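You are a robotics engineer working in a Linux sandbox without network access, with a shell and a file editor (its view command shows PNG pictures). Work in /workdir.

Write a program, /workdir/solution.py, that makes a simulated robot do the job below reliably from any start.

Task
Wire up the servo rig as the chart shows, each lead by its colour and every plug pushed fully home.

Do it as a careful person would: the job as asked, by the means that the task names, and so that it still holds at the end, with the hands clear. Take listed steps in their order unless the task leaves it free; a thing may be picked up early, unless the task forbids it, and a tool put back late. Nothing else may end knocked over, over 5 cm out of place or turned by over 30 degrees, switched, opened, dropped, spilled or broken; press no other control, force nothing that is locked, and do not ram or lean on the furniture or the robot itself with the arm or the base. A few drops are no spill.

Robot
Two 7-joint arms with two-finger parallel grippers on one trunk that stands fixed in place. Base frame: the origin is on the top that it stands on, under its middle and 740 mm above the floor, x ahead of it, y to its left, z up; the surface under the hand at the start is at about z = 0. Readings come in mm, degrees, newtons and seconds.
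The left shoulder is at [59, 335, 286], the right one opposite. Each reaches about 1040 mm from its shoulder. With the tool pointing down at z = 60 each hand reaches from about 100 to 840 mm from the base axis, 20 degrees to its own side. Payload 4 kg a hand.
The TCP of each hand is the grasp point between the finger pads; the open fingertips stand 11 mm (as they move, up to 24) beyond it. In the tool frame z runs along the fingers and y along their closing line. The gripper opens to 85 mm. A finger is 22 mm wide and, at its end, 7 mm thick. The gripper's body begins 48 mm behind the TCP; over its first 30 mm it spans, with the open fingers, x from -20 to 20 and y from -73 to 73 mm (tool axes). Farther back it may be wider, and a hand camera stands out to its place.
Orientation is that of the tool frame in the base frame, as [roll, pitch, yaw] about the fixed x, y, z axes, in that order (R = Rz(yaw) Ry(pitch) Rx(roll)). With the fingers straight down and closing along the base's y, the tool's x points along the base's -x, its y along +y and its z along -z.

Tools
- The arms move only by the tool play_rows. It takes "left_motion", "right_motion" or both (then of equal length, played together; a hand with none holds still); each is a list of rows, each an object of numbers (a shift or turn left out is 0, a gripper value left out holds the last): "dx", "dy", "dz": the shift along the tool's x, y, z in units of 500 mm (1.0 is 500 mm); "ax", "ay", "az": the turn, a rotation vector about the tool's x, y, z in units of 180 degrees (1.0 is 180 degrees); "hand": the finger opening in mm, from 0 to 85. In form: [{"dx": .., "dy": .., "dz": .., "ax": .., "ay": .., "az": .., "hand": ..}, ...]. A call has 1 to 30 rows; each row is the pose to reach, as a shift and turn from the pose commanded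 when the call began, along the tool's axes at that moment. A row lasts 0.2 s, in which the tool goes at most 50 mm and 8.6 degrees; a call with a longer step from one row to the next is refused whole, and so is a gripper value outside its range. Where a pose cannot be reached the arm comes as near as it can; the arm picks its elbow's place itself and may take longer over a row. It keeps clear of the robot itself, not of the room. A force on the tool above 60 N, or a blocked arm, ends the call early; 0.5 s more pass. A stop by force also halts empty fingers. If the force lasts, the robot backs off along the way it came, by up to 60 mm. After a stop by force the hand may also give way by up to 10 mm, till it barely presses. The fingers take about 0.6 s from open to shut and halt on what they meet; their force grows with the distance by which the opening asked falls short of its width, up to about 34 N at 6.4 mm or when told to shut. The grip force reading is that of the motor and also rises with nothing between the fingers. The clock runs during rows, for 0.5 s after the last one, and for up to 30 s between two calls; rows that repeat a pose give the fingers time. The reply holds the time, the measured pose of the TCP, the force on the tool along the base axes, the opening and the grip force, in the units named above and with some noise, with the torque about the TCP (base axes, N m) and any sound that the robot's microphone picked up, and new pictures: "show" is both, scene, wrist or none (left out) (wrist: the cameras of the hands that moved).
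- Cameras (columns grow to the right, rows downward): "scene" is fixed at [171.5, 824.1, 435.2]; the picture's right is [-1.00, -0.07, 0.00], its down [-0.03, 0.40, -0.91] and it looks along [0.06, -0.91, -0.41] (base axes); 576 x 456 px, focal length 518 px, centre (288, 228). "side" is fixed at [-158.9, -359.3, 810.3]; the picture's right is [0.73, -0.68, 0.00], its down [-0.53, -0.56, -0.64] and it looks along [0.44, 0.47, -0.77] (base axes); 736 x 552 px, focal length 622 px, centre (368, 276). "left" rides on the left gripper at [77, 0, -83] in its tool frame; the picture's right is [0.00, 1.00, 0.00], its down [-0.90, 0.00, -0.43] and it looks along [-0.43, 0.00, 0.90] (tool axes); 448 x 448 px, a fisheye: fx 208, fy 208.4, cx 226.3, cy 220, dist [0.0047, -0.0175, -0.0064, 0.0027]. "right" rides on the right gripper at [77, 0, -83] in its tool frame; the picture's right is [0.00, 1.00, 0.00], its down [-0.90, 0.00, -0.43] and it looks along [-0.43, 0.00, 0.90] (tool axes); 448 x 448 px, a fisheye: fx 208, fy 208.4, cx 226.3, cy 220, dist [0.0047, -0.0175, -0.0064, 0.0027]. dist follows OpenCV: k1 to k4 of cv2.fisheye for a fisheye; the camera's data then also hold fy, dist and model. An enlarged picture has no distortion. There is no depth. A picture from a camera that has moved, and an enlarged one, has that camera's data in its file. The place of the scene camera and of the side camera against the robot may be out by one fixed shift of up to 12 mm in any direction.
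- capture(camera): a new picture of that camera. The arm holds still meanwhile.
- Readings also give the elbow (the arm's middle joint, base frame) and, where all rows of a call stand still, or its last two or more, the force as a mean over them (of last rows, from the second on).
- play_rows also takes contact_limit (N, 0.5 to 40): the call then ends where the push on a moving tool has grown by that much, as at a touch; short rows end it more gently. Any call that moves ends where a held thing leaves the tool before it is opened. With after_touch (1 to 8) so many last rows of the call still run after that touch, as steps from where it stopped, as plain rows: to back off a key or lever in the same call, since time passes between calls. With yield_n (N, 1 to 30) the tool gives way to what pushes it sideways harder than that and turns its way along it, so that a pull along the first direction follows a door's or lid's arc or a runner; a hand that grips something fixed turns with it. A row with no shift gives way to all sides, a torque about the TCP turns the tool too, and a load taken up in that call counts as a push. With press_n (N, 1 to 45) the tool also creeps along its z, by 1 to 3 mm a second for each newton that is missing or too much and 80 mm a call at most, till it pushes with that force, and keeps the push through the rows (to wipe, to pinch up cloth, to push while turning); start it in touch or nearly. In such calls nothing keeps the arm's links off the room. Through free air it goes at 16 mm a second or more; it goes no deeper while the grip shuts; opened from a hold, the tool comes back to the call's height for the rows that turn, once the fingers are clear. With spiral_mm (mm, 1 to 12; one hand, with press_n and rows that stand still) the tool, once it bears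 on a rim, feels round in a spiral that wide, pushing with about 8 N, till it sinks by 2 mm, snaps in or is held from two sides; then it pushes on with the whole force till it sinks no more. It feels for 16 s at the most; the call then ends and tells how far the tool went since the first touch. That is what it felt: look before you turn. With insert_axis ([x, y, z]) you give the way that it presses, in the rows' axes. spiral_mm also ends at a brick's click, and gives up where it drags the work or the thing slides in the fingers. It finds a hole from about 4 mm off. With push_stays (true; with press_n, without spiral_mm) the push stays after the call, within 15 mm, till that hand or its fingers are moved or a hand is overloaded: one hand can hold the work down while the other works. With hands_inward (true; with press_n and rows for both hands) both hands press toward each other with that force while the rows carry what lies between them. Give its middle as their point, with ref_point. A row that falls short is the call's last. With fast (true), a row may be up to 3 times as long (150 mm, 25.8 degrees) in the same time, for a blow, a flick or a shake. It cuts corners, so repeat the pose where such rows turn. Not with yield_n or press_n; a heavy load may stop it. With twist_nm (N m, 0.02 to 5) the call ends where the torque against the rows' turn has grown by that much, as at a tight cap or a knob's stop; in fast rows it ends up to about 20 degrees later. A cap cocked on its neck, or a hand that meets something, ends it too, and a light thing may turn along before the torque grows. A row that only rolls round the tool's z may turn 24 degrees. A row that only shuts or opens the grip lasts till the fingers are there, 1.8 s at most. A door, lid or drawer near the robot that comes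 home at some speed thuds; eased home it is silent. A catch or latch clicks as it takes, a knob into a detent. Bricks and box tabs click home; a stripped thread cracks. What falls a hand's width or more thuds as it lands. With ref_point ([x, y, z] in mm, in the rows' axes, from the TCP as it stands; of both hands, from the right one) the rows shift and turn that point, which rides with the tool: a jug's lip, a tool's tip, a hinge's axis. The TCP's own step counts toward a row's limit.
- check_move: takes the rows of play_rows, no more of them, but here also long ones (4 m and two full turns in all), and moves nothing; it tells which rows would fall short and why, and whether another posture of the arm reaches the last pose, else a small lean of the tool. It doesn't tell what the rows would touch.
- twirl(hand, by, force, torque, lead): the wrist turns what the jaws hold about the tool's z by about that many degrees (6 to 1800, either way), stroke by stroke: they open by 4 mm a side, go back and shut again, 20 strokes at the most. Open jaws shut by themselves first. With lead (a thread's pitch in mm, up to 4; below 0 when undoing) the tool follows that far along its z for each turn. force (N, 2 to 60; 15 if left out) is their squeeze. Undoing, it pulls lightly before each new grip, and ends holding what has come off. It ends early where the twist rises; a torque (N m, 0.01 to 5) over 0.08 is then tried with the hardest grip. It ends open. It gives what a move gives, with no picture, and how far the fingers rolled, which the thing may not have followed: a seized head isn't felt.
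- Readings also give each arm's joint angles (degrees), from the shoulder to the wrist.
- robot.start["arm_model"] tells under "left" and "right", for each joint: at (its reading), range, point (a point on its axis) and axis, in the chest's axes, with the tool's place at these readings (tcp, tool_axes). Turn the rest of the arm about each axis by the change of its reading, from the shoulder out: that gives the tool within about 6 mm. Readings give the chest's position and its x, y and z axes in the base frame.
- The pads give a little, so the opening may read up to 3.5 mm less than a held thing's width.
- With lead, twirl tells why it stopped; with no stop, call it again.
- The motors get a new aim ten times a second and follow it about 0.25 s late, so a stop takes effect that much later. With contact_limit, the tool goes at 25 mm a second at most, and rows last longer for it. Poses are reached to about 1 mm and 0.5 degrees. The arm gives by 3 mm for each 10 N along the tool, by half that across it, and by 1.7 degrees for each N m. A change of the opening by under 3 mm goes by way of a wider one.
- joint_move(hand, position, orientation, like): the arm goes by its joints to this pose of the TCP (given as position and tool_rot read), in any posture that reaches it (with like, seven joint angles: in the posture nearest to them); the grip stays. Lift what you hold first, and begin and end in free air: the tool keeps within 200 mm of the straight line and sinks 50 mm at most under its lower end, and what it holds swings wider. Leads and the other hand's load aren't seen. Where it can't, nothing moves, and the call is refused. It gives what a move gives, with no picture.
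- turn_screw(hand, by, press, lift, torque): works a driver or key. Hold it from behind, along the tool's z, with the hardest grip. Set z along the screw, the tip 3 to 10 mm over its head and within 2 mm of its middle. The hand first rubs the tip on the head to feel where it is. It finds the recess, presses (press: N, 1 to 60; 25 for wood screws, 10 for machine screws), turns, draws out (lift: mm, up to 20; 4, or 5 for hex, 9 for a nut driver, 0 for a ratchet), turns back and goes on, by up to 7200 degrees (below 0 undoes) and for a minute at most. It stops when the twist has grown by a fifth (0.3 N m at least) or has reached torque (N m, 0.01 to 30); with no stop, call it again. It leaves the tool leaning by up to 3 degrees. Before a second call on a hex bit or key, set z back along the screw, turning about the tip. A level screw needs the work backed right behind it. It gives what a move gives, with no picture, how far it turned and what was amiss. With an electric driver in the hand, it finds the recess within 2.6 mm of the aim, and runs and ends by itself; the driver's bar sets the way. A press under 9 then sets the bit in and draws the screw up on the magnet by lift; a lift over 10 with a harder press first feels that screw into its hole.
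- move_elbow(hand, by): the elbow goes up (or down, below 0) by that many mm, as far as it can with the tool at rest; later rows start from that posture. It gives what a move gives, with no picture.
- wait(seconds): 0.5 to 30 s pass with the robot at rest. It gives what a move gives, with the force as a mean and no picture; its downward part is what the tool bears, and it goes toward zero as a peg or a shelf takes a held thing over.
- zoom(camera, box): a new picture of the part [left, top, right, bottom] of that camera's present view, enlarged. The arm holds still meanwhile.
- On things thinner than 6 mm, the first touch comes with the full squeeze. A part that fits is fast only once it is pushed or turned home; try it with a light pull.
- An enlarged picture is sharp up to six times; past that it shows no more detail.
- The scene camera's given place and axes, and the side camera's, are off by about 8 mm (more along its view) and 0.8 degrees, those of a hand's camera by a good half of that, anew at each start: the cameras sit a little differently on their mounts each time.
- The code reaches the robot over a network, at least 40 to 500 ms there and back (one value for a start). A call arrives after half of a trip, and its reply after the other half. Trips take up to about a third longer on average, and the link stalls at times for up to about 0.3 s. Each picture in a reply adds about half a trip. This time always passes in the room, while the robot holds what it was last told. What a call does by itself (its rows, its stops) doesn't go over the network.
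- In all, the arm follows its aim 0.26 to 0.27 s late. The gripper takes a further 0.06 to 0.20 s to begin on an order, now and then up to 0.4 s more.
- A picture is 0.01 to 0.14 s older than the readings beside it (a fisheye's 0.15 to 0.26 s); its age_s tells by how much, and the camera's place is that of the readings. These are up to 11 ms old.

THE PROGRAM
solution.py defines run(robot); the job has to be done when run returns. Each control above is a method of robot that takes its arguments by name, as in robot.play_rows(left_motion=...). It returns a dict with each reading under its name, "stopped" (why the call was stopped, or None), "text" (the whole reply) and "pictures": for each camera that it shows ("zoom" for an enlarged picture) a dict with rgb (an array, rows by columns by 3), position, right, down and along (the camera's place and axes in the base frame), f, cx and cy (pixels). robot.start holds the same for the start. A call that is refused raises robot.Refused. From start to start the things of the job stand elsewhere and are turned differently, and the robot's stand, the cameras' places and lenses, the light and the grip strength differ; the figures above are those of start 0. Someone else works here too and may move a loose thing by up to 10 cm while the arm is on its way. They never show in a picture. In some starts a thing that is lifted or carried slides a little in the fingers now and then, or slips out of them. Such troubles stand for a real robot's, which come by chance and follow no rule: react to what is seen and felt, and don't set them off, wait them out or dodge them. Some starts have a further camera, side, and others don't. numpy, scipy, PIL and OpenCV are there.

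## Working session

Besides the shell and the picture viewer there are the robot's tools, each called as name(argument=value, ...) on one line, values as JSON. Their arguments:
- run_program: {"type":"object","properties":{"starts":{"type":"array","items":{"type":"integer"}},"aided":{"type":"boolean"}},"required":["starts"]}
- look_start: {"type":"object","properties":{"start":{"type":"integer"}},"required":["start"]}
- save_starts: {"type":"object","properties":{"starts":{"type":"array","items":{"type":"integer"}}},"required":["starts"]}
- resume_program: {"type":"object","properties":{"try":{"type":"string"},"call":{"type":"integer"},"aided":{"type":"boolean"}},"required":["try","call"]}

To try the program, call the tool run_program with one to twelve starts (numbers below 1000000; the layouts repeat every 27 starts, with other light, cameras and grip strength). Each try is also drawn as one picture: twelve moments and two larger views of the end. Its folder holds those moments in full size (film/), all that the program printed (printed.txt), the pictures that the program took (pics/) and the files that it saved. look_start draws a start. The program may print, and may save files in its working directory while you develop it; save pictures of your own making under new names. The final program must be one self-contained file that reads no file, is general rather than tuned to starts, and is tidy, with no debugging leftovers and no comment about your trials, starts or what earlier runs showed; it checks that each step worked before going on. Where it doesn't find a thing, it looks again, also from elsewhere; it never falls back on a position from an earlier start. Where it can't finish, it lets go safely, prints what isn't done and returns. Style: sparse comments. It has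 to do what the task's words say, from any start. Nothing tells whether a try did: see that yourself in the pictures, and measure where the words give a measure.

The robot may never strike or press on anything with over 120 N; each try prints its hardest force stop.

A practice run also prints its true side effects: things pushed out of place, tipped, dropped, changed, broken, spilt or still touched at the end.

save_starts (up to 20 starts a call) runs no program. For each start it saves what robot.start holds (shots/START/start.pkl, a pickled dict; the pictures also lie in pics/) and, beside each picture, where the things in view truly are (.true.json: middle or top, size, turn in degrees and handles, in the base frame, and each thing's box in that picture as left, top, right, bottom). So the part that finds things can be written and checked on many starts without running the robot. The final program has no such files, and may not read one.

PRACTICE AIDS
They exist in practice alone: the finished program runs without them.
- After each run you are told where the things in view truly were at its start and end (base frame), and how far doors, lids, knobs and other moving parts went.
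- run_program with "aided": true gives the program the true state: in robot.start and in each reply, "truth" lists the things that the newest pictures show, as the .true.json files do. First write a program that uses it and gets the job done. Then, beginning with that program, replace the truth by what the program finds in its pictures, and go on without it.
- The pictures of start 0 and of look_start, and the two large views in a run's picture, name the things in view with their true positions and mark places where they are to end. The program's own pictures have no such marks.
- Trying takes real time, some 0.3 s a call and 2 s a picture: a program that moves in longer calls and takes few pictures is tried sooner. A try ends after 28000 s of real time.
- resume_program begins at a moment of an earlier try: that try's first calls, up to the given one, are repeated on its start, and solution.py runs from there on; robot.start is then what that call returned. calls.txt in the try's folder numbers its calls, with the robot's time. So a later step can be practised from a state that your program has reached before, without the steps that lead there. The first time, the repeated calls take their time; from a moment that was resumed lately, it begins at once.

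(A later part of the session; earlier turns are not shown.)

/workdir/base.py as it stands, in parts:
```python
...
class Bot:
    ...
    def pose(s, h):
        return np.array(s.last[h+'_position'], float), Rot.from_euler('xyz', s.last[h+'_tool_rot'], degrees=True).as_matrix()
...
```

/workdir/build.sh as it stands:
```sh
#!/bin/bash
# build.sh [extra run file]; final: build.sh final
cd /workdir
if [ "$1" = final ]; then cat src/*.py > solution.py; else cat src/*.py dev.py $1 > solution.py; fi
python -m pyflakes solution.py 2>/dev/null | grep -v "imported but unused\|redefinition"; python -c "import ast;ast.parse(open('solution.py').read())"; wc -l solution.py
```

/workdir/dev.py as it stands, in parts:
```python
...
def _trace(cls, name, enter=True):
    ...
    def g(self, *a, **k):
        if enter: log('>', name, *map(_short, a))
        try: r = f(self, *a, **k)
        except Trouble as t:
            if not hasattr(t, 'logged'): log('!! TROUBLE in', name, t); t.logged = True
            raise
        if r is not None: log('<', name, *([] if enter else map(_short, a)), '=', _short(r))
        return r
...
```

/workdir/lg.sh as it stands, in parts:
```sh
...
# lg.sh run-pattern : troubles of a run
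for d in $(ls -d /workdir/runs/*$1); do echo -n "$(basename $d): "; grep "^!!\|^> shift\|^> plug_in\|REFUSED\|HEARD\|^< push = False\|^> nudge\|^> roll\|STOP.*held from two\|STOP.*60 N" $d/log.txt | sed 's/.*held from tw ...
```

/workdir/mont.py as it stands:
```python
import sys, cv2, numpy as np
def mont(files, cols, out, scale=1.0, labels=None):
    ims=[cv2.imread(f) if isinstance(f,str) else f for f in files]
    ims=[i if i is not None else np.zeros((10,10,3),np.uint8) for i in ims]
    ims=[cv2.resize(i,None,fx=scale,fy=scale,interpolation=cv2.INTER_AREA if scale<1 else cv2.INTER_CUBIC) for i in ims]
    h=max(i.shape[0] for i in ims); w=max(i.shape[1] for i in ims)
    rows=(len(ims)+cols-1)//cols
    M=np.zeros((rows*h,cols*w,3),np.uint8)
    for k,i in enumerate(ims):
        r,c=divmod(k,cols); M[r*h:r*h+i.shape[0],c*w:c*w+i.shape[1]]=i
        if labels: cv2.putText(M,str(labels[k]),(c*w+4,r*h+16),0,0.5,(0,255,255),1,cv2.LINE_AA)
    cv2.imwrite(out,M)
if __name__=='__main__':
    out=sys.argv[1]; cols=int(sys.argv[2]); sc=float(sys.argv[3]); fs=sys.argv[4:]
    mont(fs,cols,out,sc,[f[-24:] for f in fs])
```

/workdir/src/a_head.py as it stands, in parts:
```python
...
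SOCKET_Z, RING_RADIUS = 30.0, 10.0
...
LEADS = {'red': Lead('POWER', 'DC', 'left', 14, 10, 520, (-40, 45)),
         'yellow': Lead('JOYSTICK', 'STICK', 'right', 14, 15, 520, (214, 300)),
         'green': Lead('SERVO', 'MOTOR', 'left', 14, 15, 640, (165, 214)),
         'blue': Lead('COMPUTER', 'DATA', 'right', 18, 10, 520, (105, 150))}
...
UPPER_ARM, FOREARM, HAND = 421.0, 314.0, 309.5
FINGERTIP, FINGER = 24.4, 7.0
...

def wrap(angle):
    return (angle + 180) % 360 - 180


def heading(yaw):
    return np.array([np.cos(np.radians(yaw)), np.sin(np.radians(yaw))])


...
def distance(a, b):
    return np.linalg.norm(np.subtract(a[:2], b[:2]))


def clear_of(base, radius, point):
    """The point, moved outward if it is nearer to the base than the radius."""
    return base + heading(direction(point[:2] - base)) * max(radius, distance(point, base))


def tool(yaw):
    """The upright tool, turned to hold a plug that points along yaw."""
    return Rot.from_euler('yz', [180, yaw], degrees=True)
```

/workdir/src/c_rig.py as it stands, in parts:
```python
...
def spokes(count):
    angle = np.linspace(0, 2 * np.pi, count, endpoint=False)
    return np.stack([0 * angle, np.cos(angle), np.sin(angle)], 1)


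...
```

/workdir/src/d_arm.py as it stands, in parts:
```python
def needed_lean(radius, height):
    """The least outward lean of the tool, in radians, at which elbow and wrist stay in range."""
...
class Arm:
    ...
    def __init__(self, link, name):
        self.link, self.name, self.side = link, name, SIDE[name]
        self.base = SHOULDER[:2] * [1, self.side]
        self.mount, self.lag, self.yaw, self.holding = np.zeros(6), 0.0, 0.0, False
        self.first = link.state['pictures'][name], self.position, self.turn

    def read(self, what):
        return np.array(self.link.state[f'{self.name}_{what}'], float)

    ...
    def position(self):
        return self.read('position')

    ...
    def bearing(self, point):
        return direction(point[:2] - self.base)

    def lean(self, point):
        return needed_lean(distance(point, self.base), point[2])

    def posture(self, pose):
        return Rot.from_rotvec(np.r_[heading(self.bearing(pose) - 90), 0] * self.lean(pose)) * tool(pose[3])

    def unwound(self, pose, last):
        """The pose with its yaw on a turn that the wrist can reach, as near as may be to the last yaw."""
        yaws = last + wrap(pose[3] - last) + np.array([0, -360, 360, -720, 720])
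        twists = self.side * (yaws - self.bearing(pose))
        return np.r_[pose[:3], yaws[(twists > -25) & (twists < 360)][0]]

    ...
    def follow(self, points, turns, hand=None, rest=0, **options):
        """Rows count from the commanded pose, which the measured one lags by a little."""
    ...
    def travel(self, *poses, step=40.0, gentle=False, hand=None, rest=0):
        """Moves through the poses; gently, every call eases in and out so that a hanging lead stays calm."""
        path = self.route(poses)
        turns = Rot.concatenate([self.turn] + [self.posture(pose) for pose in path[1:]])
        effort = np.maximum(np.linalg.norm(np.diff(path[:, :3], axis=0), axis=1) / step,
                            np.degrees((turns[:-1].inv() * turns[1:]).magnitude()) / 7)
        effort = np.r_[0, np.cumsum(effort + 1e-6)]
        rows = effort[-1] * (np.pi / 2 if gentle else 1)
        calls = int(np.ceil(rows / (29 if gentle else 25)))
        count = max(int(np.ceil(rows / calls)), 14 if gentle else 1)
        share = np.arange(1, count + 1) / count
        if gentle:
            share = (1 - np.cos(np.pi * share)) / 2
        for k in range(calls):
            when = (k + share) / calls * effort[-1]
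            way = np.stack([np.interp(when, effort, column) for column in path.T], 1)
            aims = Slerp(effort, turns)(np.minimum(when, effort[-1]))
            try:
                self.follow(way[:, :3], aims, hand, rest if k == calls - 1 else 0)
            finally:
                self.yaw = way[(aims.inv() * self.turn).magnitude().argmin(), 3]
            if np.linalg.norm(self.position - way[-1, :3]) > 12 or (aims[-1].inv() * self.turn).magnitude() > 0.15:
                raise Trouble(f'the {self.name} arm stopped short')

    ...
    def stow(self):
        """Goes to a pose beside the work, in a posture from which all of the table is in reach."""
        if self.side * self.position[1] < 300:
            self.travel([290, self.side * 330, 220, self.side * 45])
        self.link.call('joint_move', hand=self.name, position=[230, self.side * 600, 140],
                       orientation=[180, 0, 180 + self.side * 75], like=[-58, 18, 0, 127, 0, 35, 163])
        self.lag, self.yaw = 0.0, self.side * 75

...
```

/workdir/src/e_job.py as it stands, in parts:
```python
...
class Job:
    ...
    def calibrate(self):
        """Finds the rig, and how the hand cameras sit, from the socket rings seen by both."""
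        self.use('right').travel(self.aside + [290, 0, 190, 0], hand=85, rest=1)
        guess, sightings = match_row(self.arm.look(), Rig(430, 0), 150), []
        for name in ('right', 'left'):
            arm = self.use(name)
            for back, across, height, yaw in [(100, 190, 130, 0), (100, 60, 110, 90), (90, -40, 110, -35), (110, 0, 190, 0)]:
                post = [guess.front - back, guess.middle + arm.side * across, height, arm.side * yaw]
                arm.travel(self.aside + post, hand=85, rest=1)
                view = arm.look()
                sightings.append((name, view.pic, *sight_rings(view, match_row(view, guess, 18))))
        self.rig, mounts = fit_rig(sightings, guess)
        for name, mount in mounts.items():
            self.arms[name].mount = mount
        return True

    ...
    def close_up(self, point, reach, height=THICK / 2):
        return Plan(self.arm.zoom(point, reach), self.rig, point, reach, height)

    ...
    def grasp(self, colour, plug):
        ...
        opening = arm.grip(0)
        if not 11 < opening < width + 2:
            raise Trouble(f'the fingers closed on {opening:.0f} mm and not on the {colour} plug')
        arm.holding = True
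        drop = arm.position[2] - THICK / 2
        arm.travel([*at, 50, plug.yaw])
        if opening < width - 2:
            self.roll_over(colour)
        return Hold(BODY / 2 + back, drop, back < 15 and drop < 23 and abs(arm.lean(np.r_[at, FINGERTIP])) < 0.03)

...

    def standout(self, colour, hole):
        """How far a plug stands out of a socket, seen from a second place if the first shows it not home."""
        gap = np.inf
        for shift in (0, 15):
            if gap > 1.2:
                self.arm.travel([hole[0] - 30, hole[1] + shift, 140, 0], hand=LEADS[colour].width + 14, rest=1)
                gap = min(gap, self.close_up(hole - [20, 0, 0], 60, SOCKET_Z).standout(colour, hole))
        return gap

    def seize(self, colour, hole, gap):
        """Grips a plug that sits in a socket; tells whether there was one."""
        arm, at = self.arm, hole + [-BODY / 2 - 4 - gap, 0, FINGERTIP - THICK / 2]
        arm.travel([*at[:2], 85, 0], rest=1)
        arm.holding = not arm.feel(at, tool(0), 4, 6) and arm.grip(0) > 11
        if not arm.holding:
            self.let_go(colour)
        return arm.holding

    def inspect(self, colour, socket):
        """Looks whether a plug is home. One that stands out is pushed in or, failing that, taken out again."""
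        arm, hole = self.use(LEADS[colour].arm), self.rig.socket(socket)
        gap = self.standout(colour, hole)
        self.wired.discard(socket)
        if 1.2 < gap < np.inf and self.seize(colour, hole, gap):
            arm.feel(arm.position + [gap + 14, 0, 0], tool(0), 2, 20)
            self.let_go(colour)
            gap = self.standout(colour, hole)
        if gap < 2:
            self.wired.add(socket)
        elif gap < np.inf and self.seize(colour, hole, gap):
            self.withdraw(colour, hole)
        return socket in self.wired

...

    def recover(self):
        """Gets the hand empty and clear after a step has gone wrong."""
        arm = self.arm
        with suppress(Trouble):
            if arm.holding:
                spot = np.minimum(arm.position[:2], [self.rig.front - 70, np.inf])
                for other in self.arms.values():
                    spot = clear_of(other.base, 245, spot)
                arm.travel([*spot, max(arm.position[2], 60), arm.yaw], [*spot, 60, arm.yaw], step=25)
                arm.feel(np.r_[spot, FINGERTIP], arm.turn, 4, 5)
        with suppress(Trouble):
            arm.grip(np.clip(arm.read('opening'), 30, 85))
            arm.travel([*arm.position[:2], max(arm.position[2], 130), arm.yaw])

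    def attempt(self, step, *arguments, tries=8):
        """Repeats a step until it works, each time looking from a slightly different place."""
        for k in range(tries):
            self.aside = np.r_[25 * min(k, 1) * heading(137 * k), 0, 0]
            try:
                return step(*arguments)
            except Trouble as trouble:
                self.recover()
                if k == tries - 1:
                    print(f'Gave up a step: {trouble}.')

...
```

```bash
cd /workdir && grep -n "TROUBLE\|CHAOS\|^> shift\|^> plug_in" runs/031_start4032/log.txt | cut -c1-90 | awk '{$1="";print}' | tr '\n' '|' | sed 's/TROUBLE in//g; s/> plug_in//g' | cut -c1-2500; echo; grep -n -m1 -B40 "no loose red" runs/031_start4032/log.txt | cut -c1-150 | grep "\[k\|plugs"
```

```text
 shift red [[ 88.3 942.8 300. ] [185.8 774. 300. ] [190.5 739.7 255. ] [169.3 712.5 2| shift green [[325.5 883.1 277. ] [356.5 630. 277. ] [347.5 596.6 232. ] [317.4 579.8|  nudge there was no room to grip the green plug| shift green [[325.5 883.1 277. ] [356.5 630. 277. ] [347.5 596.6 232. ] [317.4 579.|  nudge there was no room to grip the green plug| shift green [[325.5 883.1 277. ] [356.5 630. 277. ] [347.5 596.6 232. ] [317.4 579.| shift blue [[ 320.5 -180.1 -180. ] [ 250.6 -176. -170. ] [ 259.2 -187.4 -90. ] [ 3| plug_in blue COMPUTER| shift yellow [[ 320.5 -70.1 -180. ] [ 245.5 -70.1 -170. ] [ 220.5 -105.1 -90. ] [| plug_in yellow JOYSTICK| plug_in blue DATA| plug_in yellow STICK| CHAOS drop at [428.6 -59.8 47.4]| plug_in green SERVO| plug_in green MOTOR| plug_in red POWER| CHAOS drop at [409.3 139.5 47.6]|  plug_in the plug has slipped from the fingers| plug_in red POWER| CHAOS drop at [410.9 139.7 48.8]| plug_in red DC|  find no loose red plug is to be seen| plug_in red DC|  hover the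 red plug is not where it was| plug_in red DC|  find no loose red plug is to be seen| plug_in red DC|  find no loose red plug is to be seen| plug_in red DC|  find no loose red plug is to be seen| plug_in red DC|  find no loose red plug is to be seen| plug_in red DC|  find no loose red plug is to be seen| plug_in red DC|  find no loose red plug is to be seen| CHAOS pull POWER| plug_in red POWER|  nudge there was no room to grip the red plug| plug_in red POWER| plug_in red DC| plug_in red POWER|  hover the red plug is not where it was| plug_in red POWER|  hover the red plug is not where it was| plug_in red POWER|  nudge there was no room to grip the red plug| plug_in red POWER|  nudge there was no room to grip the red plug| plug_in red POWER|

569-  #306 [k065] left capture   r[422, 141, 9]/-176,99 r[431, 140, 30]/-180,89 y[434, -260, 30]/0,90 y[433, -60, 30]/0,89 g[434, -105, 30]/-180,90 g[
570-< plugs red 0.45 = []
572-  #308 [k066] left capture   r[422, 141, 9]/-176,99 r[431, 140, 30]/-180,89 y[434, -260, 30]/0,90 y[433, -60, 30]/0,89 g[434, -105, 30]/-180,90 g[
573-< plugs red 0.45 = []
575-  #310 [k067] left capture   r[422, 141, 9]/-176,99 r[431, 140, 30]/-180,89 y[434, -260, 30]/0,90 y[433, -60, 30]/0,89 g[434, -105, 30]/-180,90 g[
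576-< plugs red 0.45 = []
578-  #312 [k068] left capture   r[422, 141, 9]/-176,99 r[431, 140, 30]/-180,89 y[434, -260, 30]/0,90 y[433, -60, 30]/0,89 g[434, -105, 30]/-180,90 g[
579-< plugs red 0.45 = [P(424.6,140.4/3 0.82) P(380.4,139.7/174 0.48)]
580-  #313 [k069] left zoom [131, 151, 249, 269]  r[422, 141, 9]/-176,99 r[431, 140, 30]/-180,89 y[434, -260, 30]/0,90 y[433, -60, 30]/0,89 g[434, -10
581-< plugs red 0.50 = [P(423.8,139.9/-0 0.90)]
583-  #315 [k070] left capture   r[422, 141, 9]/-176,99 r[431, 140, 30]/-180,89 y[434, -260, 30]/0,90 y[433, -60, 30]/0,89 g[434, -105, 30]/-180,90 g[
584-< plugs red 0.45 = [P(424.4,143.9/9 0.73)]
586-  #317 [k071] left capture   r[422, 141, 9]/-176,99 r[431, 140, 30]/-180,89 y[434, -260, 30]/0,90 y[433, -60, 30]/0,89 g[434, -105, 30]/-180,90 g[
587-< plugs red 0.45 = [P(232.0,124.8/-3 0.53)]
588-  #318 [k072] left zoom [356, 94, 448, 186]  r[422, 141, 9]/-176,99 r[431, 140, 30]/-180,89 y[434, -260, 30]/0,90 y[433, -60, 30]/0,89 g[434, -105
589-< plugs red 0.50 = []
593-  #322 [k073] right capture   r[422, 141, 9]/-176,99 r[431, 140, 30]/-180,89 y[434, -260, 30]/0,90 y[433, -60, 30]/0,89 g[434, -105, 30]/-180,90 g
594-< plugs red 0.45 = [P(420.1,143.1/-10 0.73)]
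596-  #324 [k074] right capture   r[422, 141, 9]/-176,99 r[431, 140, 30]/-180,89 y[434, -260, 30]/0,90 y[433, -60, 30]/0,89 g[434, -105, 30]/-180,90 g
597-< plugs red 0.45 = [P(424.8,142.4/13 0.75) P(430.9,154.8/-28 0.55)]
599-  #326 [k075] right capture   r[422, 141, 9]/-176,99 r[431, 140, 30]/-180,89 y[434, -260, 30]/0,90 y[433, -60, 30]/0,89 g[434, -105, 30]/-180,90 g
600-< plugs red 0.45 = []
```

```bash
cd /workdir && ls runs/031_start4001/film | head -20; ls shots/5/pics 2>/dev/null | head; python - <<'EOF'
from mont import mont
import cv2,glob
ims=[cv2.imread(f) for f in ['start0/pics/000_side.png','start0/pics/000_scene.png']]
mont(ims,2,'v/a.png',1.0,['side','scene'])
EOF
```

```text
00_0s.png
01_39s.png
02_70s.png
03_109s.png
04_141s.png
05_207s.png
06_267s.png
07_379s.png
08_471s.png
09_648s.png
10_758s.png
11_880s.png
000_left.json
000_left.png
000_left.true.json
000_right.json
000_right.png
000_right.true.json
000_scene.json
000_scene.png
000_scene.true.json
000_side.json
```

View /workdir/v/a.png

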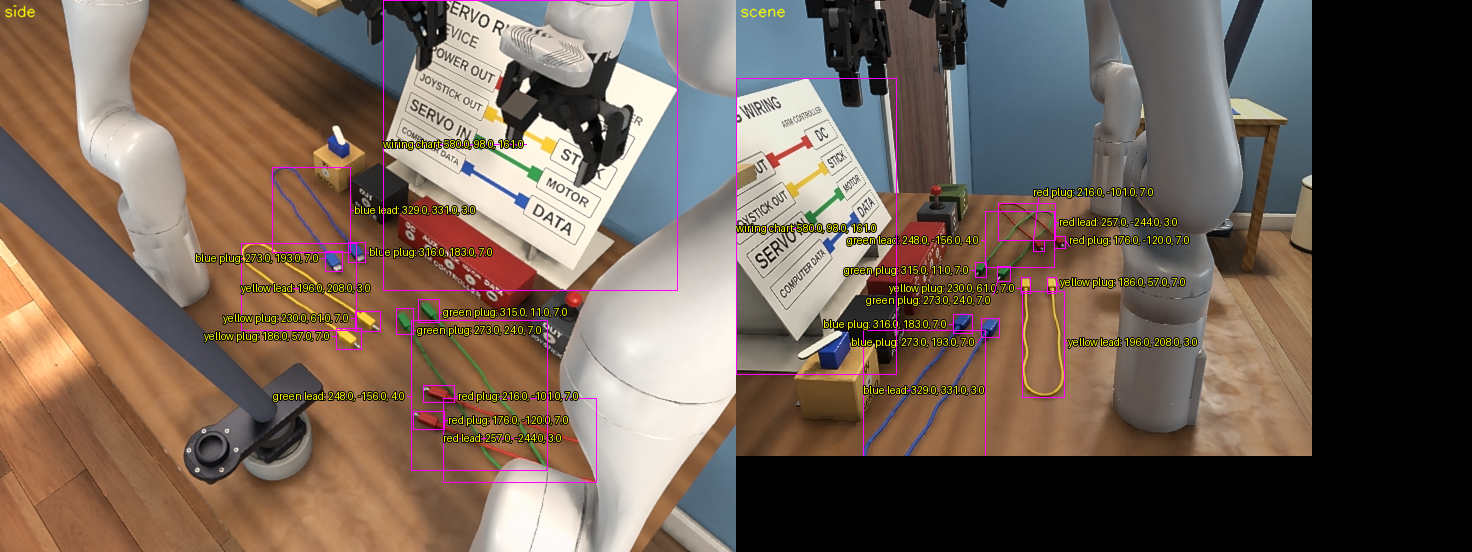

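```bash
cd /workdir && python - <<'EOF'
def sub(f,a,b):
    s=open(f).read(); assert s.count(a)==1,(f,a,s.count(a)); open(f,'w').write(s.replace(a,b))
def between(f,a,b,new):
    s=open(f).read(); i=s.index(a); j=s.index(b,i) if b else len(s); open(f,'w').write(s[:i]+new+s[j:])
sub('src/d_arm.py',"""        self.mount, self.lag, self.yaw, self.holding = np.zeros(6), 0.0, 0.0, False
""","""        self.mount, self.lag, self.yaw, self.holding = np.zeros(6), 0.0, 0.0, False
        self.overhang = np.inf
""")
between('src/d_arm.py','    def lean(self','    def unwound','''    def posture(self, pose):
        """The tool as upright as the arm's reach allows, with the wrist kept back from the overhang."""
        lean = np.r_[heading(self.bearing(pose) - 90), 0] * needed_lean(distance(pose, self.base), pose[2])
        duck = np.arcsin(np.clip((pose[0] - self.overhang) / HAND, 0, 0.7))
        return Rot.from_rotvec([0, -duck, 0]) * Rot.from_rotvec(lean) * tool(pose[3])

''')
sub('src/d_arm.py',"""                self.follow(way[:, :3], aims, hand, rest if k == calls - 1 else 0)
""","""                stopped = self.follow(way[:, :3], aims, hand, rest if k == calls - 1 else 0)
""")
sub('src/d_arm.py',"""            if np.linalg.norm(self.position - way[-1, :3]) > 12 or (aims[-1].inv() * self.turn).magnitude() > 0.15:
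""","""            if stopped or np.linalg.norm(self.position - way[-1, :3]) > 12 or angle(aims[-1], self.turn) > 9:
""")
sub('src/d_arm.py',"""                            np.degrees((turns[:-1].inv() * turns[1:]).magnitude()) / 7)""","""                            angle(turns[:-1], turns[1:]) / 7)""")
sub('src/d_arm.py',"way[(aims.inv() * self.turn).magnitude().argmin(), 3]","way[angle(aims, self.turn).argmin(), 3]")
sub('src/d_arm.py',"""            self.travel([290, self.side * 330, 220, self.side * 45])
""","""            with suppress(Trouble):
                self.travel([290, self.side * 330, 220, self.side * 45])
""")
sub('src/a_head.py',"""def clear_of(""","""def angle(a, b):
    return np.degrees((a.inv() * b).magnitude())


def clear_of(""")
sub('src/a_head.py',"""def wrap(angle):
    return (angle + 180) % 360 - 180""","""def wrap(yaw):
    return (yaw + 180) % 360 - 180""")
sub('src/c_rig.py',"""    angle = np.linspace(0, 2 * np.pi, count, endpoint=False)
    return np.stack([0 * angle, np.cos(angle), np.sin(angle)], 1)""","""    phase = np.linspace(0, 2 * np.pi, count, endpoint=False)
    return np.stack([0 * phase, np.cos(phase), np.sin(phase)], 1)""")
sub('src/e_job.py',"back < 15 and drop < 23 and abs(arm.lean(np.r_[at, FINGERTIP])) < 0.03)","back < 15 and drop < 23 and angle(turn, tool(plug.yaw)) < 1.7)")
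sub('src/e_job.py',"""            self.arms[name].mount = mount
""","""            self.arms[name].mount, self.arms[name].overhang = mount, self.rig.front
""")
between('src/e_job.py','    def standout(','    def seize','''    def standout(self, colour, hole):
        """How far a plug stands out of a socket, seen from a second place if the first shows none."""
        for shift in (0, 15):
            self.arm.travel([hole[0] - 30, hole[1] + shift, 140, 0], hand=LEADS[colour].width + 14, rest=3)
            gap = self.close_up(hole - [20, 0, 0], 60, SOCKET_Z).standout(colour, hole)
            if gap < np.inf:
                break
        return gap

''')
sub('src/e_job.py',"if 1.2 < gap < np.inf and","if 0.8 < gap < np.inf and")
sub('src/e_job.py',"""    def recover(self):
        \"\"\"Gets the hand empty and clear after a step has gone wrong.\"\"\"""","""    def recover(self, stow):
        \"\"\"Gets the hand empty and clear after a step has gone wrong.\"\"\"""")
sub('src/e_job.py',"""            arm.travel([*arm.position[:2], max(arm.position[2], 130), arm.yaw])
""","""            arm.travel([*arm.position[:2], max(arm.position[2], 130), arm.yaw])
        if stow:
            with suppress(Trouble):
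                arm.stow()
""")
sub('src/e_job.py',"                self.recover()\n","                self.recover(stow=k % 3 == 1)\n")
EOF
./build.sh; grep -h "STOP" runs/02[789]_*/log.txt runs/031_*/log.txt | sed 's/.*STOP stopped in row [0-9]* ([a-z]* hand)://; s/;.*//' | sort | uniq -c
```

```text
935 solution.py
     48  it sank and bears again, or is held from two sides
      1  the arm was blocked
      2  the arm was blocked (hand on something outside)
    489  the force on the tool changed by as much as was asked
      1  the force on the tool passed its limit at 60 N (the readings are from after th
      1  the force on the tool passed its limit at 60 N (the readings are from after the 
      3  the held thing left the tool
```

```bash
cd /workdir && grep -B3 -A3 "held thing left\|arm was blocked;" runs/02[789]_*/log.txt runs/031_*/log.txt | cut -c6-210 | sed 's/ J \[[^]]*\]//; s/log.txt//'
```

```text
027_start2704/-  #220 458s r 3 [ 342.4 -133.7   55.7] [ 180.   -0. -123.] F [ 0. -1.  0.] o 32.1 0.0  
027_start2704/-  #221 460s r 5 [ 345.  -132.5   32.5] [-180.    0. -123.] F [-0.  0.  0.] o 32.1 0.0  
027_start2704/-  #222 461s r 1 [ 345.  -132.5   32.6] [-180.    0. -123.] F [-1. -0.  0.] o 21.4 13.3  
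027_start2704/:  #223 463s r 19 [ 346.1 -132.6   28.6] [-180.    0. -123.] F [ 0. -0. -0.] o 16.6 0.0  STOP stopped in row 5 (right hand): the held thing left 
027_start2704/-  #224 464s r 1 [ 346.2 -132.5   28.4] [-180.    0. -123.] F [ 0. -1.  0.] o 14.2 22.0  
027_start2704/-  #225 465s r 1 [ 343.7 -133.1   50. ] [-180.   -0. -123.] F [-1. -0.  0.] o 14.2 22.6  
027_start2704/-> roll_over blue

031_start4001/-< hover = [Plan P(421.2,674.7/37 1.00)]
031_start4001/-< room green P(421.2,674.7/37 1.00) 4 = [21.5 21.5]
031_start4001/-  #104 186s l 3 [417.5 673.1  53.9] [ 180.    0. -143.] F [1. 0. 0.] o 28.0 0.0  
031_start4001/:  #105 187s l 5 [418.8 672.1  51. ] [-180.   -3. -143.] F [ 0. -1. -0.] o 28.0 0.1  STOP stopped in row 3 (left hand): the arm was blocked; the command
031_start4001/-  #106 188s l 1 [417.3 672.8  59.5] [ 180.   -0. -143.] F [-1.  0. -0.] o 28.0 0.0  
031_start4001/-> nudge green [421.2 674.7] 36.85 [ 18. -24.]
031_start4001/-  #107 189s l 4 [421.9 675.5 120.3] [ 180.   -0. -143.] F [0. 0. 0.] o 0.2 18.5  

031_start4249/-  #337 640s l 3 [368.4 128.4  54.9] [180.   0.  56.] F [1. 0. 0.] o 27.8 0.0  
031_start4249/-  #338 642s l 5 [364.8 126.5  32.1] [-180.  -10.   56.] F [1. 1. 1.] o 27.8 0.0  
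031_start4249/-  #339 643s l 1 [364.8 126.6  32.2] [-180.  -10.   56.] F [-0.  0.  0.] o 14.2 7.9  
031_start4249/:  #340 648s l 19 [367.6 127.5  24.2] [180.   0.  56.] F [-0.  0.  1.] o 13.9 5.3  STOP stopped in row 18 (left hand): the held thing left the to
031_start4249/-  #341 648s l 1 [368.1 127.3  24.3] [180.   0.  56.] F [-0.  0.  0.] o 13.9 26.4  
031_start4249/-  #342 649s l 1 [366.3 129.1  50.9] [180.   0.  56.] F [-0. -0. -0.] o 13.9 26.3  
031_start4249/-< grasp = [17.00 17.30 True]

031_start4280/-  #156 345s r 3 [ 295.3 -135.    55.4] [180.  -0. -90.] F [-0. -0.  0.] o 31.8 0.0  
031_start4280/-  #157 346s r 5 [ 299.9 -131.    33.1] [180. -10. -91.] F [ 0. -0.  0.] o 31.8 0.0  
031_start4280/-  #158 348s r 1 [ 299.8 -131.2   33. ] [180. -10. -91.] F [ 0. -0.  0.] o 22.9 25.5  
031_start4280/:  #159 350s r 21 [ 299.9 -132.    29.4] [180.  -6. -90.] F [-1. -0. -1.] o 25.1 2.9  STOP stopped in row 6 (right hand): the held thing left the tool; 
031_start4280/-  #160 351s r 1 [ 299.9 -131.8   29.3] [180.  -6. -90.] F [-0. -0. -1.] o 22.5 41.4  
031_start4280/-!! TROUBLE in grasp the fingers closed on 22 mm and not on the blue plug
031_start4280/-> recover
```

```bash
cd /workdir && cat > pick.py <<'EOF'
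import sys,random
random.seed(int(sys.argv[1]))
print([27*random.randrange(5000,37000)+int(l) for l in sys.argv[2:]])
EOF
python pick.py 1 19 20 1 8 4 9 12 25 22 24 16 7
```

```text
[253873, 638597, 884737, 844784, 810733, 190818, 360678, 239326, 573340, 808269, 532672, 552805]
```

run_program(starts=[253873,638597,884737,844784,810733,190818,360678,239326,573340,808269,532672,552805])

```text
start 253873: the program ran to its end; ended at 621 s after 284 calls; force stops 0; side effects: none; picture: runs/032_start253873/film.png
truly, at the start (base frame, mm): red lead middle [233.0, -113.0, 4.0]; red plug middle [162.0, 18.0, 7.0], turned 19.0 degrees; red plug middle [204.0, 32.0, 7.0], turned 19.0 degrees; yellow lead middle [273.0, 372.0, 4.0]; yellow plug middle [248.0, 224.0, 7.0], turned 178.0 degrees; yellow plug middle [291.0, 222.0, 7.0], turned -178.0 degrees; green lead middle [283.0, -209.0, 3.0]; green plug middle [361.0, -51.0, 7.0], turned -30.0 degrees; green plug middle [400.0, -69.0, 7.0], turned -34.0 degrees; blue lead middle [335.0, 233.0, 3.0]; blue plug middle [364.0, 87.0, 7.0], turned -161.0 degrees; blue plug middle [405.0, 102.0, 7.0], turned -161.0 degrees; wiring chart middle [642.0, 40.0, 161.0], turned -90.0 degrees; purple t-shirt middle [617.0, 550.0, 345.0]
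truly, at the end (base frame, mm): red lead middle [298.0, 201.0, 19.0]; red plug middle [431.0, 240.0, 30.0], turned -90.0 degrees; red plug middle [431.0, 130.0, 30.0], turned 90.0 degrees; yellow lead middle [294.0, -71.0, 10.0]; yellow plug middle [433.0, -160.0, 30.0], turned -90.0 degrees; yellow plug middle [433.0, 40.0, 30.0], turned -90.0 degrees; green lead middle [308.0, 182.0, 11.0]; green plug middle [433.0, 350.0, 30.0], turned -90.0 degrees; green plug middle [433.0, -5.0, 30.0], turned 90.0 degrees; blue lead middle [295.0, -166.0, 11.0]; blue plug middle [431.0, -275.0, 30.0], turned -90.0 degrees; blue plug middle [431.0, -50.0, 30.0], turned -90.0 degrees
All eight plugs are home.

start 638597: the program ran to its end; ended at 557 s after 284 calls; force stops 0; side effects: none; picture: runs/032_start638597/film.png
truly, at the start (base frame, mm): red lead middle [204.0, -246.0, 3.0]; red plug middle [250.0, -105.0, 7.0], turned -27.0 degrees; red plug middle [289.0, -125.0, 7.0], turned -27.0 degrees; yellow lead middle [302.0, 319.0, 4.0]; yellow plug middle [216.0, 185.0, 7.0], turned 153.0 degrees; yellow plug middle [271.0, 179.0, 7.0], turned 150.0 degrees; green lead middle [370.0, -177.0, 3.0]; green plug middle [348.0, 2.0, 7.0], turned 0.0 degrees; green plug middle [392.0, 2.0, 7.0], turned 0.0 degrees; blue lead middle [352.0, 266.0, 3.0]; blue plug middle [364.0, 118.0, 7.0], turned -169.0 degrees; blue plug middle [406.0, 128.0, 7.0], turned -168.0 degrees; wiring chart middle [641.0, -26.0, 161.0], turned -90.0 degrees; purple t-shirt middle [617.0, 550.0, 345.0]; light switch rocker middle [734.0, -450.0, 403.0], turned to 7.0 degrees (shut -7.0, open 7.0)
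truly, at the end (base frame, mm): red lead middle [298.0, 201.0, 18.0]; red plug middle [431.0, 240.0, 30.0], turned -90.0 degrees; red plug middle [431.0, 130.0, 30.0], turned 90.0 degrees; yellow lead middle [294.0, -66.0, 9.0]; yellow plug middle [433.0, -160.0, 30.0], turned -90.0 degrees; yellow plug middle [433.0, 40.0, 30.0], turned -90.0 degrees; green lead middle [308.0, 180.0, 10.0]; green plug middle [433.0, 350.0, 30.0], turned -90.0 degrees; green plug middle [433.0, -5.0, 30.0], turned 90.0 degrees; blue lead middle [296.0, -169.0, 11.0]; blue plug middle [431.0, -275.0, 30.0], turned -90.0 degrees; blue plug middle [431.0, -50.0, 30.0], turned -90.0 degrees; purple t-shirt middle [617.0, 550.0, 345.0]
truly, parts that move: light switch rocker turns from -7 (shut) to 7 (open) degrees: 7 at the start, 7 to 7 on the way, 7 at the end
All eight plugs are home.

start 884737: the program ran to its end; ended at 625 s after 300 calls; force stops 0; side effects: none; picture: runs/032_start884737/film.png
truly, at the start (base frame, mm): red lead middle [275.0, -161.0, 5.0]; red plug middle [172.0, -49.0, 7.0], turned 27.0 degrees; red plug middle [214.0, -29.0, 7.0], turned 38.0 degrees; yellow lead middle [275.0, 291.0, 5.0]; yellow plug middle [200.0, 157.0, 7.0], turned 155.0 degrees; yellow plug middle [244.0, 147.0, 7.0], turned 164.0 degrees; green lead middle [237.0, -142.0, 3.0]; green plug middle [283.0, 33.0, 7.0], turned -23.0 degrees; green plug middle [324.0, 15.0, 7.0], turned -16.0 degrees; blue lead middle [308.0, 300.0, 4.0]; blue plug middle [299.0, 155.0, 7.0], turned -178.0 degrees; blue plug middle [344.0, 152.0, 7.0], turned -174.0 degrees; wiring chart middle [638.0, 43.0, 161.0], turned -89.0 degrees; purple t-shirt middle [618.0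, 550.0, 345.0]
truly, at the end (base frame, mm): red lead middle [298.0, 201.0, 19.0]; red plug middle [431.0, 240.0, 30.0], turned -90.0 degrees; red plug middle [431.0, 130.0, 30.0], turned 90.0 degrees; yellow lead middle [294.0, -66.0, 10.0]; yellow plug middle [433.0, -160.0, 30.0], turned -90.0 degrees; yellow plug middle [433.0, 40.0, 30.0], turned -90.0 degrees; green lead middle [308.0, 180.0, 11.0]; green plug middle [433.0, 350.0, 30.0], turned -90.0 degrees; green plug middle [433.0, -5.0, 30.0], turned 90.0 degrees; blue lead middle [296.0, -171.0, 11.0]; blue plug middle [431.0, -275.0, 30.0], turned -90.0 degrees; blue plug middle [431.0, -50.0, 30.0], turned -90.0 degrees; purple t-shirt middle [618.0, 550.0, 345.0]
All eight plugs are home.

start 844784: the program ran to its end; ended at 640 s after 304 calls; force stops 0; side effects: none; picture: runs/032_start844784/film.png
truly, at the start (base frame, mm): red lead middle [192.0, -156.0, 3.0]; red plug middle [167.0, -10.0, 7.0], turned 1.0 degrees; red plug middle [211.0, -9.0, 7.0], turned 1.0 degrees; yellow lead middle [336.0, 354.0, 3.0]; yellow plug middle [239.0, 239.0, 7.0], turned 148.0 degrees; yellow plug middle [276.0, 216.0, 7.0], turned 148.0 degrees; green lead middle [383.0, -243.0, 3.0]; green plug middle [352.0, -65.0, 7.0], turned 3.0 degrees; green plug middle [396.0, -63.0, 7.0], turned 3.0 degrees; blue lead middle [396.0, 275.0, 3.0]; blue plug middle [350.0, 136.0, 7.0], turned 168.0 degrees; blue plug middle [393.0, 127.0, 7.0], turned 168.0 degrees; wiring chart middle [629.0, 56.0, 161.0], turned -90.0 degrees; purple t-shirt middle [618.0, 550.0, 345.0]; light switch rocker middle [734.0, -450.0, 403.0], turned to 7.0 degrees (shut -7.0, open 7.0)
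truly, at the end (base frame, mm): red lead middle [298.0, 201.0, 18.0]; red plug middle [431.0, 240.0, 30.0], turned -90.0 degrees; red plug middle [431.0, 130.0, 30.0], turned 90.0 degrees; yellow lead middle [294.0, -70.0, 11.0]; yellow plug middle [433.0, -160.0, 30.0], turned -90.0 degrees; yellow plug middle [433.0, 40.0, 30.0], turned -90.0 degrees; green lead middle [308.0, 181.0, 11.0]; green plug middle [433.0, 350.0, 30.0], turned -90.0 degrees; green plug middle [433.0, -5.0, 30.0], turned 90.0 degrees; blue lead middle [295.0, -171.0, 10.0]; blue plug middle [431.0, -275.0, 30.0], turned -90.0 degrees; blue plug middle [431.0, -50.0, 30.0], turned -90.0 degrees; purple t-shirt middle [618.0, 550.0, 345.0]
truly, parts that move: light switch rocker turns from -7 (shut) to 7 (open) degrees: 7 at the start, 7 to 7 on the way, 7 at the end
All eight plugs are home.

start 810733: the program ran to its end; ended at 702 s after 330 calls; force stops 0; side effects: none; picture: runs/032_start810733/film.png
truly, at the start (base frame, mm): red lead middle [186.0, -169.0, 5.0]; red plug middle [169.0, -17.0, 7.0], turned 6.0 degrees; red plug middle [192.0, -27.0, 7.0], turned 0.0 degrees; yellow lead middle [276.0, 253.0, 3.0]; yellow plug middle [204.0, 120.0, 7.0], turned 160.0 degrees; yellow plug middle [245.0, 105.0, 7.0], turned 160.0 degrees; green lead middle [222.0, -158.0, 3.0]; green plug middle [285.0, 12.0, 7.0], turned -24.0 degrees; green plug middle [324.0, -9.0, 7.0], turned -28.0 degrees; blue lead middle [419.0, 315.0, 25.0]; blue plug middle [353.0, 188.0, 7.0], turned 162.0 degrees; blue plug middle [395.0, 175.0, 7.0], turned 162.0 degrees; purple t-shirt middle [617.0, 550.0, 345.0]; wiring chart middle [625.0, -10.0, 161.0], turned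 -91.0 degrees; light switch rocker middle [734.0, -450.0, 403.0], turned to 7.0 degrees (shut -7.0, open 7.0)
truly, at the end (base frame, mm): red lead middle [298.0, 201.0, 18.0]; red plug middle [431.0, 240.0, 30.0], turned -90.0 degrees; red plug middle [431.0, 130.0, 30.0], turned 90.0 degrees; yellow lead middle [294.0, -70.0, 10.0]; yellow plug middle [434.0, -160.0, 30.0], turned -90.0 degrees; yellow plug middle [433.0, 40.0, 30.0], turned -90.0 degrees; green lead middle [308.0, 181.0, 11.0]; green plug middle [433.0, 350.0, 30.0], turned -90.0 degrees; green plug middle [433.0, -5.0, 30.0], turned 90.0 degrees; blue lead middle [304.0, -140.0, 8.0]; blue plug middle [431.0, -275.0, 30.0], turned -90.0 degrees; blue plug middle [431.0, -50.0, 30.0], turned -90.0 degrees
truly, parts that move: light switch rocker turns from -7 (shut) to 7 (open) degrees: 7 at the start, 7 to 7 on the way, 7 at the end
All eight plugs are home.

start 190818: the program ran to its end; ended at 3107 s after 1411 calls; force stops 0; side effects: none; picture: runs/032_start190818/film.png
truly, at the start (base frame, mm): red lead middle [200.0, -307.0, 5.0]; red plug middle [188.0, -166.0, 7.0], turned -8.0 degrees; red plug middle [235.0, -158.0, 7.0], turned -15.0 degrees; yellow lead middle [179.0, 70.0, 3.0]; yellow plug middle [175.0, -81.0, 7.0], turned -173.0 degrees; yellow plug middle [218.0, -75.0, 7.0], turned -173.0 degrees; green lead middle [230.0, -274.0, 3.0]; green plug middle [333.0, -137.0, 7.0], turned -58.0 degrees; green plug middle [354.0, -140.0, 7.0], turned -33.0 degrees; blue lead middle [384.0, 99.0, 3.0]; blue plug middle [314.0, -32.0, 7.0], turned 160.0 degrees; blue plug middle [355.0, -47.0, 7.0], turned 160.0 degrees; wiring chart middle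 [630.0, -124.0, 161.0], turned -88.0 degrees; purple t-shirt middle [617.0, 450.0, 345.0]
truly, at the end (base frame, mm): red lead middle [297.0, 105.0, 24.0]; red plug middle [431.0, 140.0, 30.0], turned 42.0 degrees; red plug middle [430.0, 31.0, 32.0], turned 89.0 degrees; yellow lead middle [295.0, -176.0, 19.0]; yellow plug middle [433.0, -60.0, 30.0], turned 90.0 degrees; yellow plug middle [434.0, -260.0, 30.0], turned 129.0 degrees; green lead middle [450.0, 146.0, 18.0]; green plug middle [433.0, -104.0, 30.0], turned 87.0 degrees; green plug middle [433.0, 250.0, 30.0], turned 89.0 degrees; blue lead middle [296.0, -270.0, 10.0]; blue plug middle [431.0, -375.0, 30.0], turned -90.0 degrees; blue plug middle [431.0, -150.0, 30.0], turned -90.0 degrees
Gave up a step: the red plug did not go into POWER.
Gave up a step: the red plug did not go into DC.
Gave up a step: the red plug did not go into POWER.
Gave up a step: the red plug did not go into DC.
All eight plugs are home.

start 360678: the program ran to its end; ended at 601 s after 294 calls; force stops 0; side effects: none; picture: runs/032_start360678/film.png
truly, at the start (base frame, mm): red lead middle [265.0, -351.0, 3.0]; red plug middle [241.0, -204.0, 7.0], turned 1.0 degrees; red plug middle [285.0, -204.0, 7.0], turned 1.0 degrees; yellow lead middle [275.0, 34.0, 3.0]; yellow plug middle [209.0, -94.0, 7.0], turned 149.0 degrees; yellow plug middle [246.0, -117.0, 7.0], turned 149.0 degrees; green lead middle [318.0, -275.0, 3.0]; green plug middle [309.0, -96.0, 7.0], turned -38.0 degrees; green plug middle [344.0, -123.0, 7.0], turned -38.0 degrees; blue lead middle [355.0, 168.0, 3.0]; blue plug middle [340.0, 21.0, 7.0], turned -177.0 degrees; blue plug middle [383.0, 23.0,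 7.0], turned -177.0 degrees; wiring chart middle [631.0, -60.0, 161.0], turned -91.0 degrees; purple t-shirt middle [617.0, 450.0, 345.0]
truly, at the end (base frame, mm): red lead middle [310.0, 125.0, 19.0]; red plug middle [431.0, 140.0, 30.0], turned -90.0 degrees; red plug middle [431.0, 30.0, 30.0], turned 90.0 degrees; yellow lead middle [297.0, -181.0, 9.0]; yellow plug middle [434.0, -260.0, 30.0], turned -90.0 degrees; yellow plug middle [433.0, -60.0, 30.0], turned -90.0 degrees; green lead middle [339.0, 101.0, 11.0]; green plug middle [433.0, 250.0, 30.0], turned -90.0 degrees; green plug middle [433.0, -105.0, 30.0], turned -90.0 degrees; blue lead middle [296.0, -269.0, 10.0]; blue plug middle [431.0, -375.0, 30.0], turned -90.0 degrees; blue plug middle [431.0, -150.0, 30.0], turned -90.0 degrees
All eight plugs are home.

start 239326: the program ran to its end; ended at 602 s after 289 calls; force stops 0; side effects: none; picture: runs/032_start239326/film.png
truly, at the start (base frame, mm): red lead middle [343.0, -358.0, 3.0]; red plug middle [291.0, -219.0, 7.0], turned 12.0 degrees; red plug middle [334.0, -210.0, 7.0], turned 12.0 degrees; yellow lead middle [287.0, 30.0, 3.0]; yellow plug middle [202.0, -95.0, 7.0], turned 154.0 degrees; yellow plug middle [242.0, -114.0, 7.0], turned 154.0 degrees; green lead middle [358.0, -296.0, 4.0]; green plug middle [348.0, -121.0, 7.0], turned -4.0 degrees; green plug middle [392.0, -124.0, 7.0], turned -4.0 degrees; blue lead middle [299.0, 191.0, 3.0]; blue plug middle [357.0, 55.0, 7.0], turned -149.0 degrees; blue plug middle [395.0, 77.0, 7.0], turned -149.0 degrees; wiring chart middle [640.0, -37.0, 161.0], turned -90.0 degrees; light switch rocker middle [734.0, -550.0, 403.0], turned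 to 7.0 degrees (shut -7.0, open 7.0); purple t-shirt middle [617.0, 450.0, 345.0]
truly, at the end (base frame, mm): red lead middle [297.0, 101.0, 18.0]; red plug middle [431.0, 140.0, 31.0], turned -90.0 degrees; red plug middle [431.0, 30.0, 29.0], turned 90.0 degrees; yellow lead middle [294.0, -169.0, 11.0]; yellow plug middle [434.0, -260.0, 30.0], turned -90.0 degrees; yellow plug middle [433.0, -60.0, 30.0], turned -90.0 degrees; green lead middle [317.0, 85.0, 11.0]; green plug middle [433.0, 250.0, 30.0], turned -90.0 degrees; green plug middle [433.0, -105.0, 30.0], turned 90.0 degrees; blue lead middle [296.0, -270.0, 9.0]; blue plug middle [431.0, -375.0, 30.0], turned -90.0 degrees; blue plug middle [431.0, -150.0, 30.0], turned -90.0 degrees
truly, parts that move: light switch rocker turns from -7 (shut) to 7 (open) degrees: 7 at the start, 7 to 7 on the way, 7 at the end
All eight plugs are home.

start 573340: the program ran to its end; ended at 714 s after 324 calls; force stops 0; side effects: none; picture: runs/032_start573340/film.png
truly, at the start (base frame, mm): red lead middle [320.0, -268.0, 3.0]; red plug middle [299.0, -121.0, 7.0], turned -1.0 degrees; red plug middle [344.0, -122.0, 7.0], turned -2.0 degrees; yellow lead middle [195.0, 137.0, 3.0]; yellow plug middle [197.0, -14.0, 7.0], turned -171.0 degrees; yellow plug middle [240.0, -7.0, 7.0], turned -171.0 degrees; green lead middle [282.0, -179.0, 4.0]; green plug middle [300.0, -3.0, 7.0], turned -5.0 degrees; green plug middle [330.0, -4.0, 7.0], turned -9.0 degrees; blue lead middle [368.0, 249.0, 3.0]; blue plug middle [367.0, 101.0, 7.0], turned -172.0 degrees; blue plug middle [411.0, 107.0, 7.0], turned -172.0 degrees; purple t-shirt middle [618.0, 550.0, 345.0]; wiring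 chart middle [642.0, 40.0, 161.0], turned -90.0 degrees
truly, at the end (base frame, mm): red lead middle [296.0, 198.0, 17.0]; red plug middle [431.0, 240.0, 29.0], turned -90.0 degrees; red plug middle [431.0, 130.0, 29.0], turned 90.0 degrees; yellow lead middle [294.0, -71.0, 10.0]; yellow plug middle [433.0, -160.0, 30.0], turned -90.0 degrees; yellow plug middle [434.0, 40.0, 30.0], turned -90.0 degrees; green lead middle [313.0, 180.0, 15.0]; green plug middle [433.0, 350.0, 30.0], turned 69.0 degrees; green plug middle [433.0, -5.0, 30.0], turned 90.0 degrees; blue lead middle [296.0, -168.0, 9.0]; blue plug middle [431.0, -275.0, 30.0], turned -90.0 degrees; blue plug middle [431.0, -50.0, 30.0], turned -90.0 degrees; purple t-shirt middle [618.0, 550.0, 345.0]
All eight plugs are home.

start 808269: the program ran to its end; ended at 598 s after 295 calls; force stops 0; side effects: none; picture: runs/032_start808269/film.png
truly, at the start (base frame, mm): red lead middle [314.0, -94.0, 3.0]; red plug middle [325.0, 45.0, 7.0], turned 4.0 degrees; red plug middle [369.0, 48.0, 7.0], turned 4.0 degrees; yellow lead middle [252.0, 382.0, 3.0]; yellow plug middle [256.0, 232.0, 7.0], turned -170.0 degrees; yellow plug middle [300.0, 239.0, 7.0], turned -170.0 degrees; green lead middle [372.0, -305.0, 2.0]; green plug middle [353.0, -146.0, 7.0], turned 29.0 degrees; green plug middle [392.0, -125.0, 7.0], turned 29.0 degrees; blue lead middle [386.0, 303.0, 3.0]; blue plug middle [371.0, 155.0, 7.0], turned -178.0 degrees; blue plug middle [415.0, 157.0, 7.0], turned -178.0 degrees; purple t-shirt middle [617.0, 550.0, 345.0]; wiring chart middle [633.0, 71.0, 161.0], turned -88.0 degrees
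truly, at the end (base frame, mm): red lead middle [301.0, 211.0, 19.0]; red plug middle [431.0, 240.0, 30.0], turned -90.0 degrees; red plug middle [431.0, 130.0, 30.0], turned 90.0 degrees; yellow lead middle [295.0, -75.0, 10.0]; yellow plug middle [433.0, -160.0, 30.0], turned -90.0 degrees; yellow plug middle [433.0, 40.0, 30.0], turned -90.0 degrees; green lead middle [309.0, 186.0, 12.0]; green plug middle [433.0, 350.0, 30.0], turned -90.0 degrees; green plug middle [433.0, -5.0, 30.0], turned 90.0 degrees; blue lead middle [296.0, -171.0, 9.0]; blue plug middle [431.0, -275.0, 30.0], turned -90.0 degrees; blue plug middle [431.0, -50.0, 30.0], turned -90.0 degrees; purple t-shirt middle [617.0, 550.0, 345.0]
All eight plugs are home.

start 532672: the program ran to its end; ended at 563 s after 285 calls; force stops 0; side effects: none; picture: runs/032_start532672/film.png
truly, at the start (base frame, mm): red lead middle [259.0, -125.0, 3.0]; red plug middle [210.0, 16.0, 7.0], turned 12.0 degrees; red plug middle [250.0, 17.0, 7.0], turned -6.0 degrees; yellow lead middle [235.0, 301.0, 3.0]; yellow plug middle [239.0, 150.0, 7.0], turned -170.0 degrees; yellow plug middle [282.0, 158.0, 7.0], turned -170.0 degrees; green lead middle [289.0, -216.0, 3.0]; green plug middle [334.0, -47.0, 7.0], turned -24.0 degrees; green plug middle [377.0, -54.0, 7.0], turned -19.0 degrees; blue lead middle [410.0, 285.0, 3.0]; blue plug middle [359.0, 157.0, 7.0], turned 149.0 degrees; blue plug middle [397.0, 134.0, 7.0], turned 149.0 degrees; wiring chart middle [634.0, 97.0, 161.0], turned -92.0 degrees; purple t-shirt middle [618.0, 550.0, 345.0]
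truly, at the end (base frame, mm): red lead middle [297.0, 199.0, 17.0]; red plug middle [431.0, 240.0, 30.0], turned -90.0 degrees; red plug middle [431.0, 130.0, 29.0], turned 90.0 degrees; yellow lead middle [294.0, -71.0, 11.0]; yellow plug middle [433.0, -160.0, 30.0], turned -90.0 degrees; yellow plug middle [433.0, 40.0, 30.0], turned -90.0 degrees; green lead middle [307.0, 179.0, 11.0]; green plug middle [433.0, 350.0, 30.0], turned -90.0 degrees; green plug middle [433.0, -5.0, 30.0], turned 89.0 degrees; blue lead middle [298.0, -182.0, 9.0]; blue plug middle [431.0, -275.0, 30.0], turned -90.0 degrees; blue plug middle [431.0, -50.0, 30.0], turned -90.0 degrees
All eight plugs are home.

start 552805: the program ran to its end; ended at 583 s after 287 calls; force stops 0; side effects: none; picture: runs/032_start552805/film.png
truly, at the start (base frame, mm): red lead middle [269.0, -157.0, 3.0]; red plug middle [209.0, -21.0, 7.0], turned 15.0 degrees; red plug middle [251.0, -10.0, 7.0], turned 15.0 degrees; yellow lead middle [313.0, 251.0, 3.0]; yellow plug middle [230.0, 125.0, 7.0], turned 161.0 degrees; yellow plug middle [270.0, 107.0, 7.0], turned 159.0 degrees; green lead middle [360.0, -162.0, 3.0]; green plug middle [342.0, 18.0, 7.0], turned -1.0 degrees; green plug middle [386.0, 17.0, 7.0], turned -1.0 degrees; blue lead middle [331.0, 243.0, 5.0]; blue plug middle [336.0, 100.0, 7.0], turned -163.0 degrees; blue plug middle [383.0, 99.0, 7.0], turned -167.0 degrees; purple t-shirt middle [617.0, 550.0, 345.0]; wiring chart middle [642.0, 40.0, 161.0], turned -90.0 degrees
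truly, at the end (base frame, mm): red lead middle [297.0, 200.0, 18.0]; red plug middle [431.0, 240.0, 29.0], turned -90.0 degrees; red plug middle [431.0, 130.0, 30.0], turned 90.0 degrees; yellow lead middle [294.0, -71.0, 10.0]; yellow plug middle [434.0, -160.0, 30.0], turned -90.0 degrees; yellow plug middle [433.0, 40.0, 30.0], turned -90.0 degrees; green lead middle [307.0, 180.0, 11.0]; green plug middle [433.0, 350.0, 30.0], turned -90.0 degrees; green plug middle [433.0, -5.0, 30.0], turned 90.0 degrees; blue lead middle [296.0, -169.0, 9.0]; blue plug middle [431.0, -275.0, 30.0], turned -90.0 degrees; blue plug middle [431.0, -50.0, 30.0], turned -90.0 degrees
truly, parts that move: light switch rocker turns from -7 (shut) to 7 (open) degrees: 7 at the start, 7 to 7 on the way, 7 at the end
All eight plugs are home.
```

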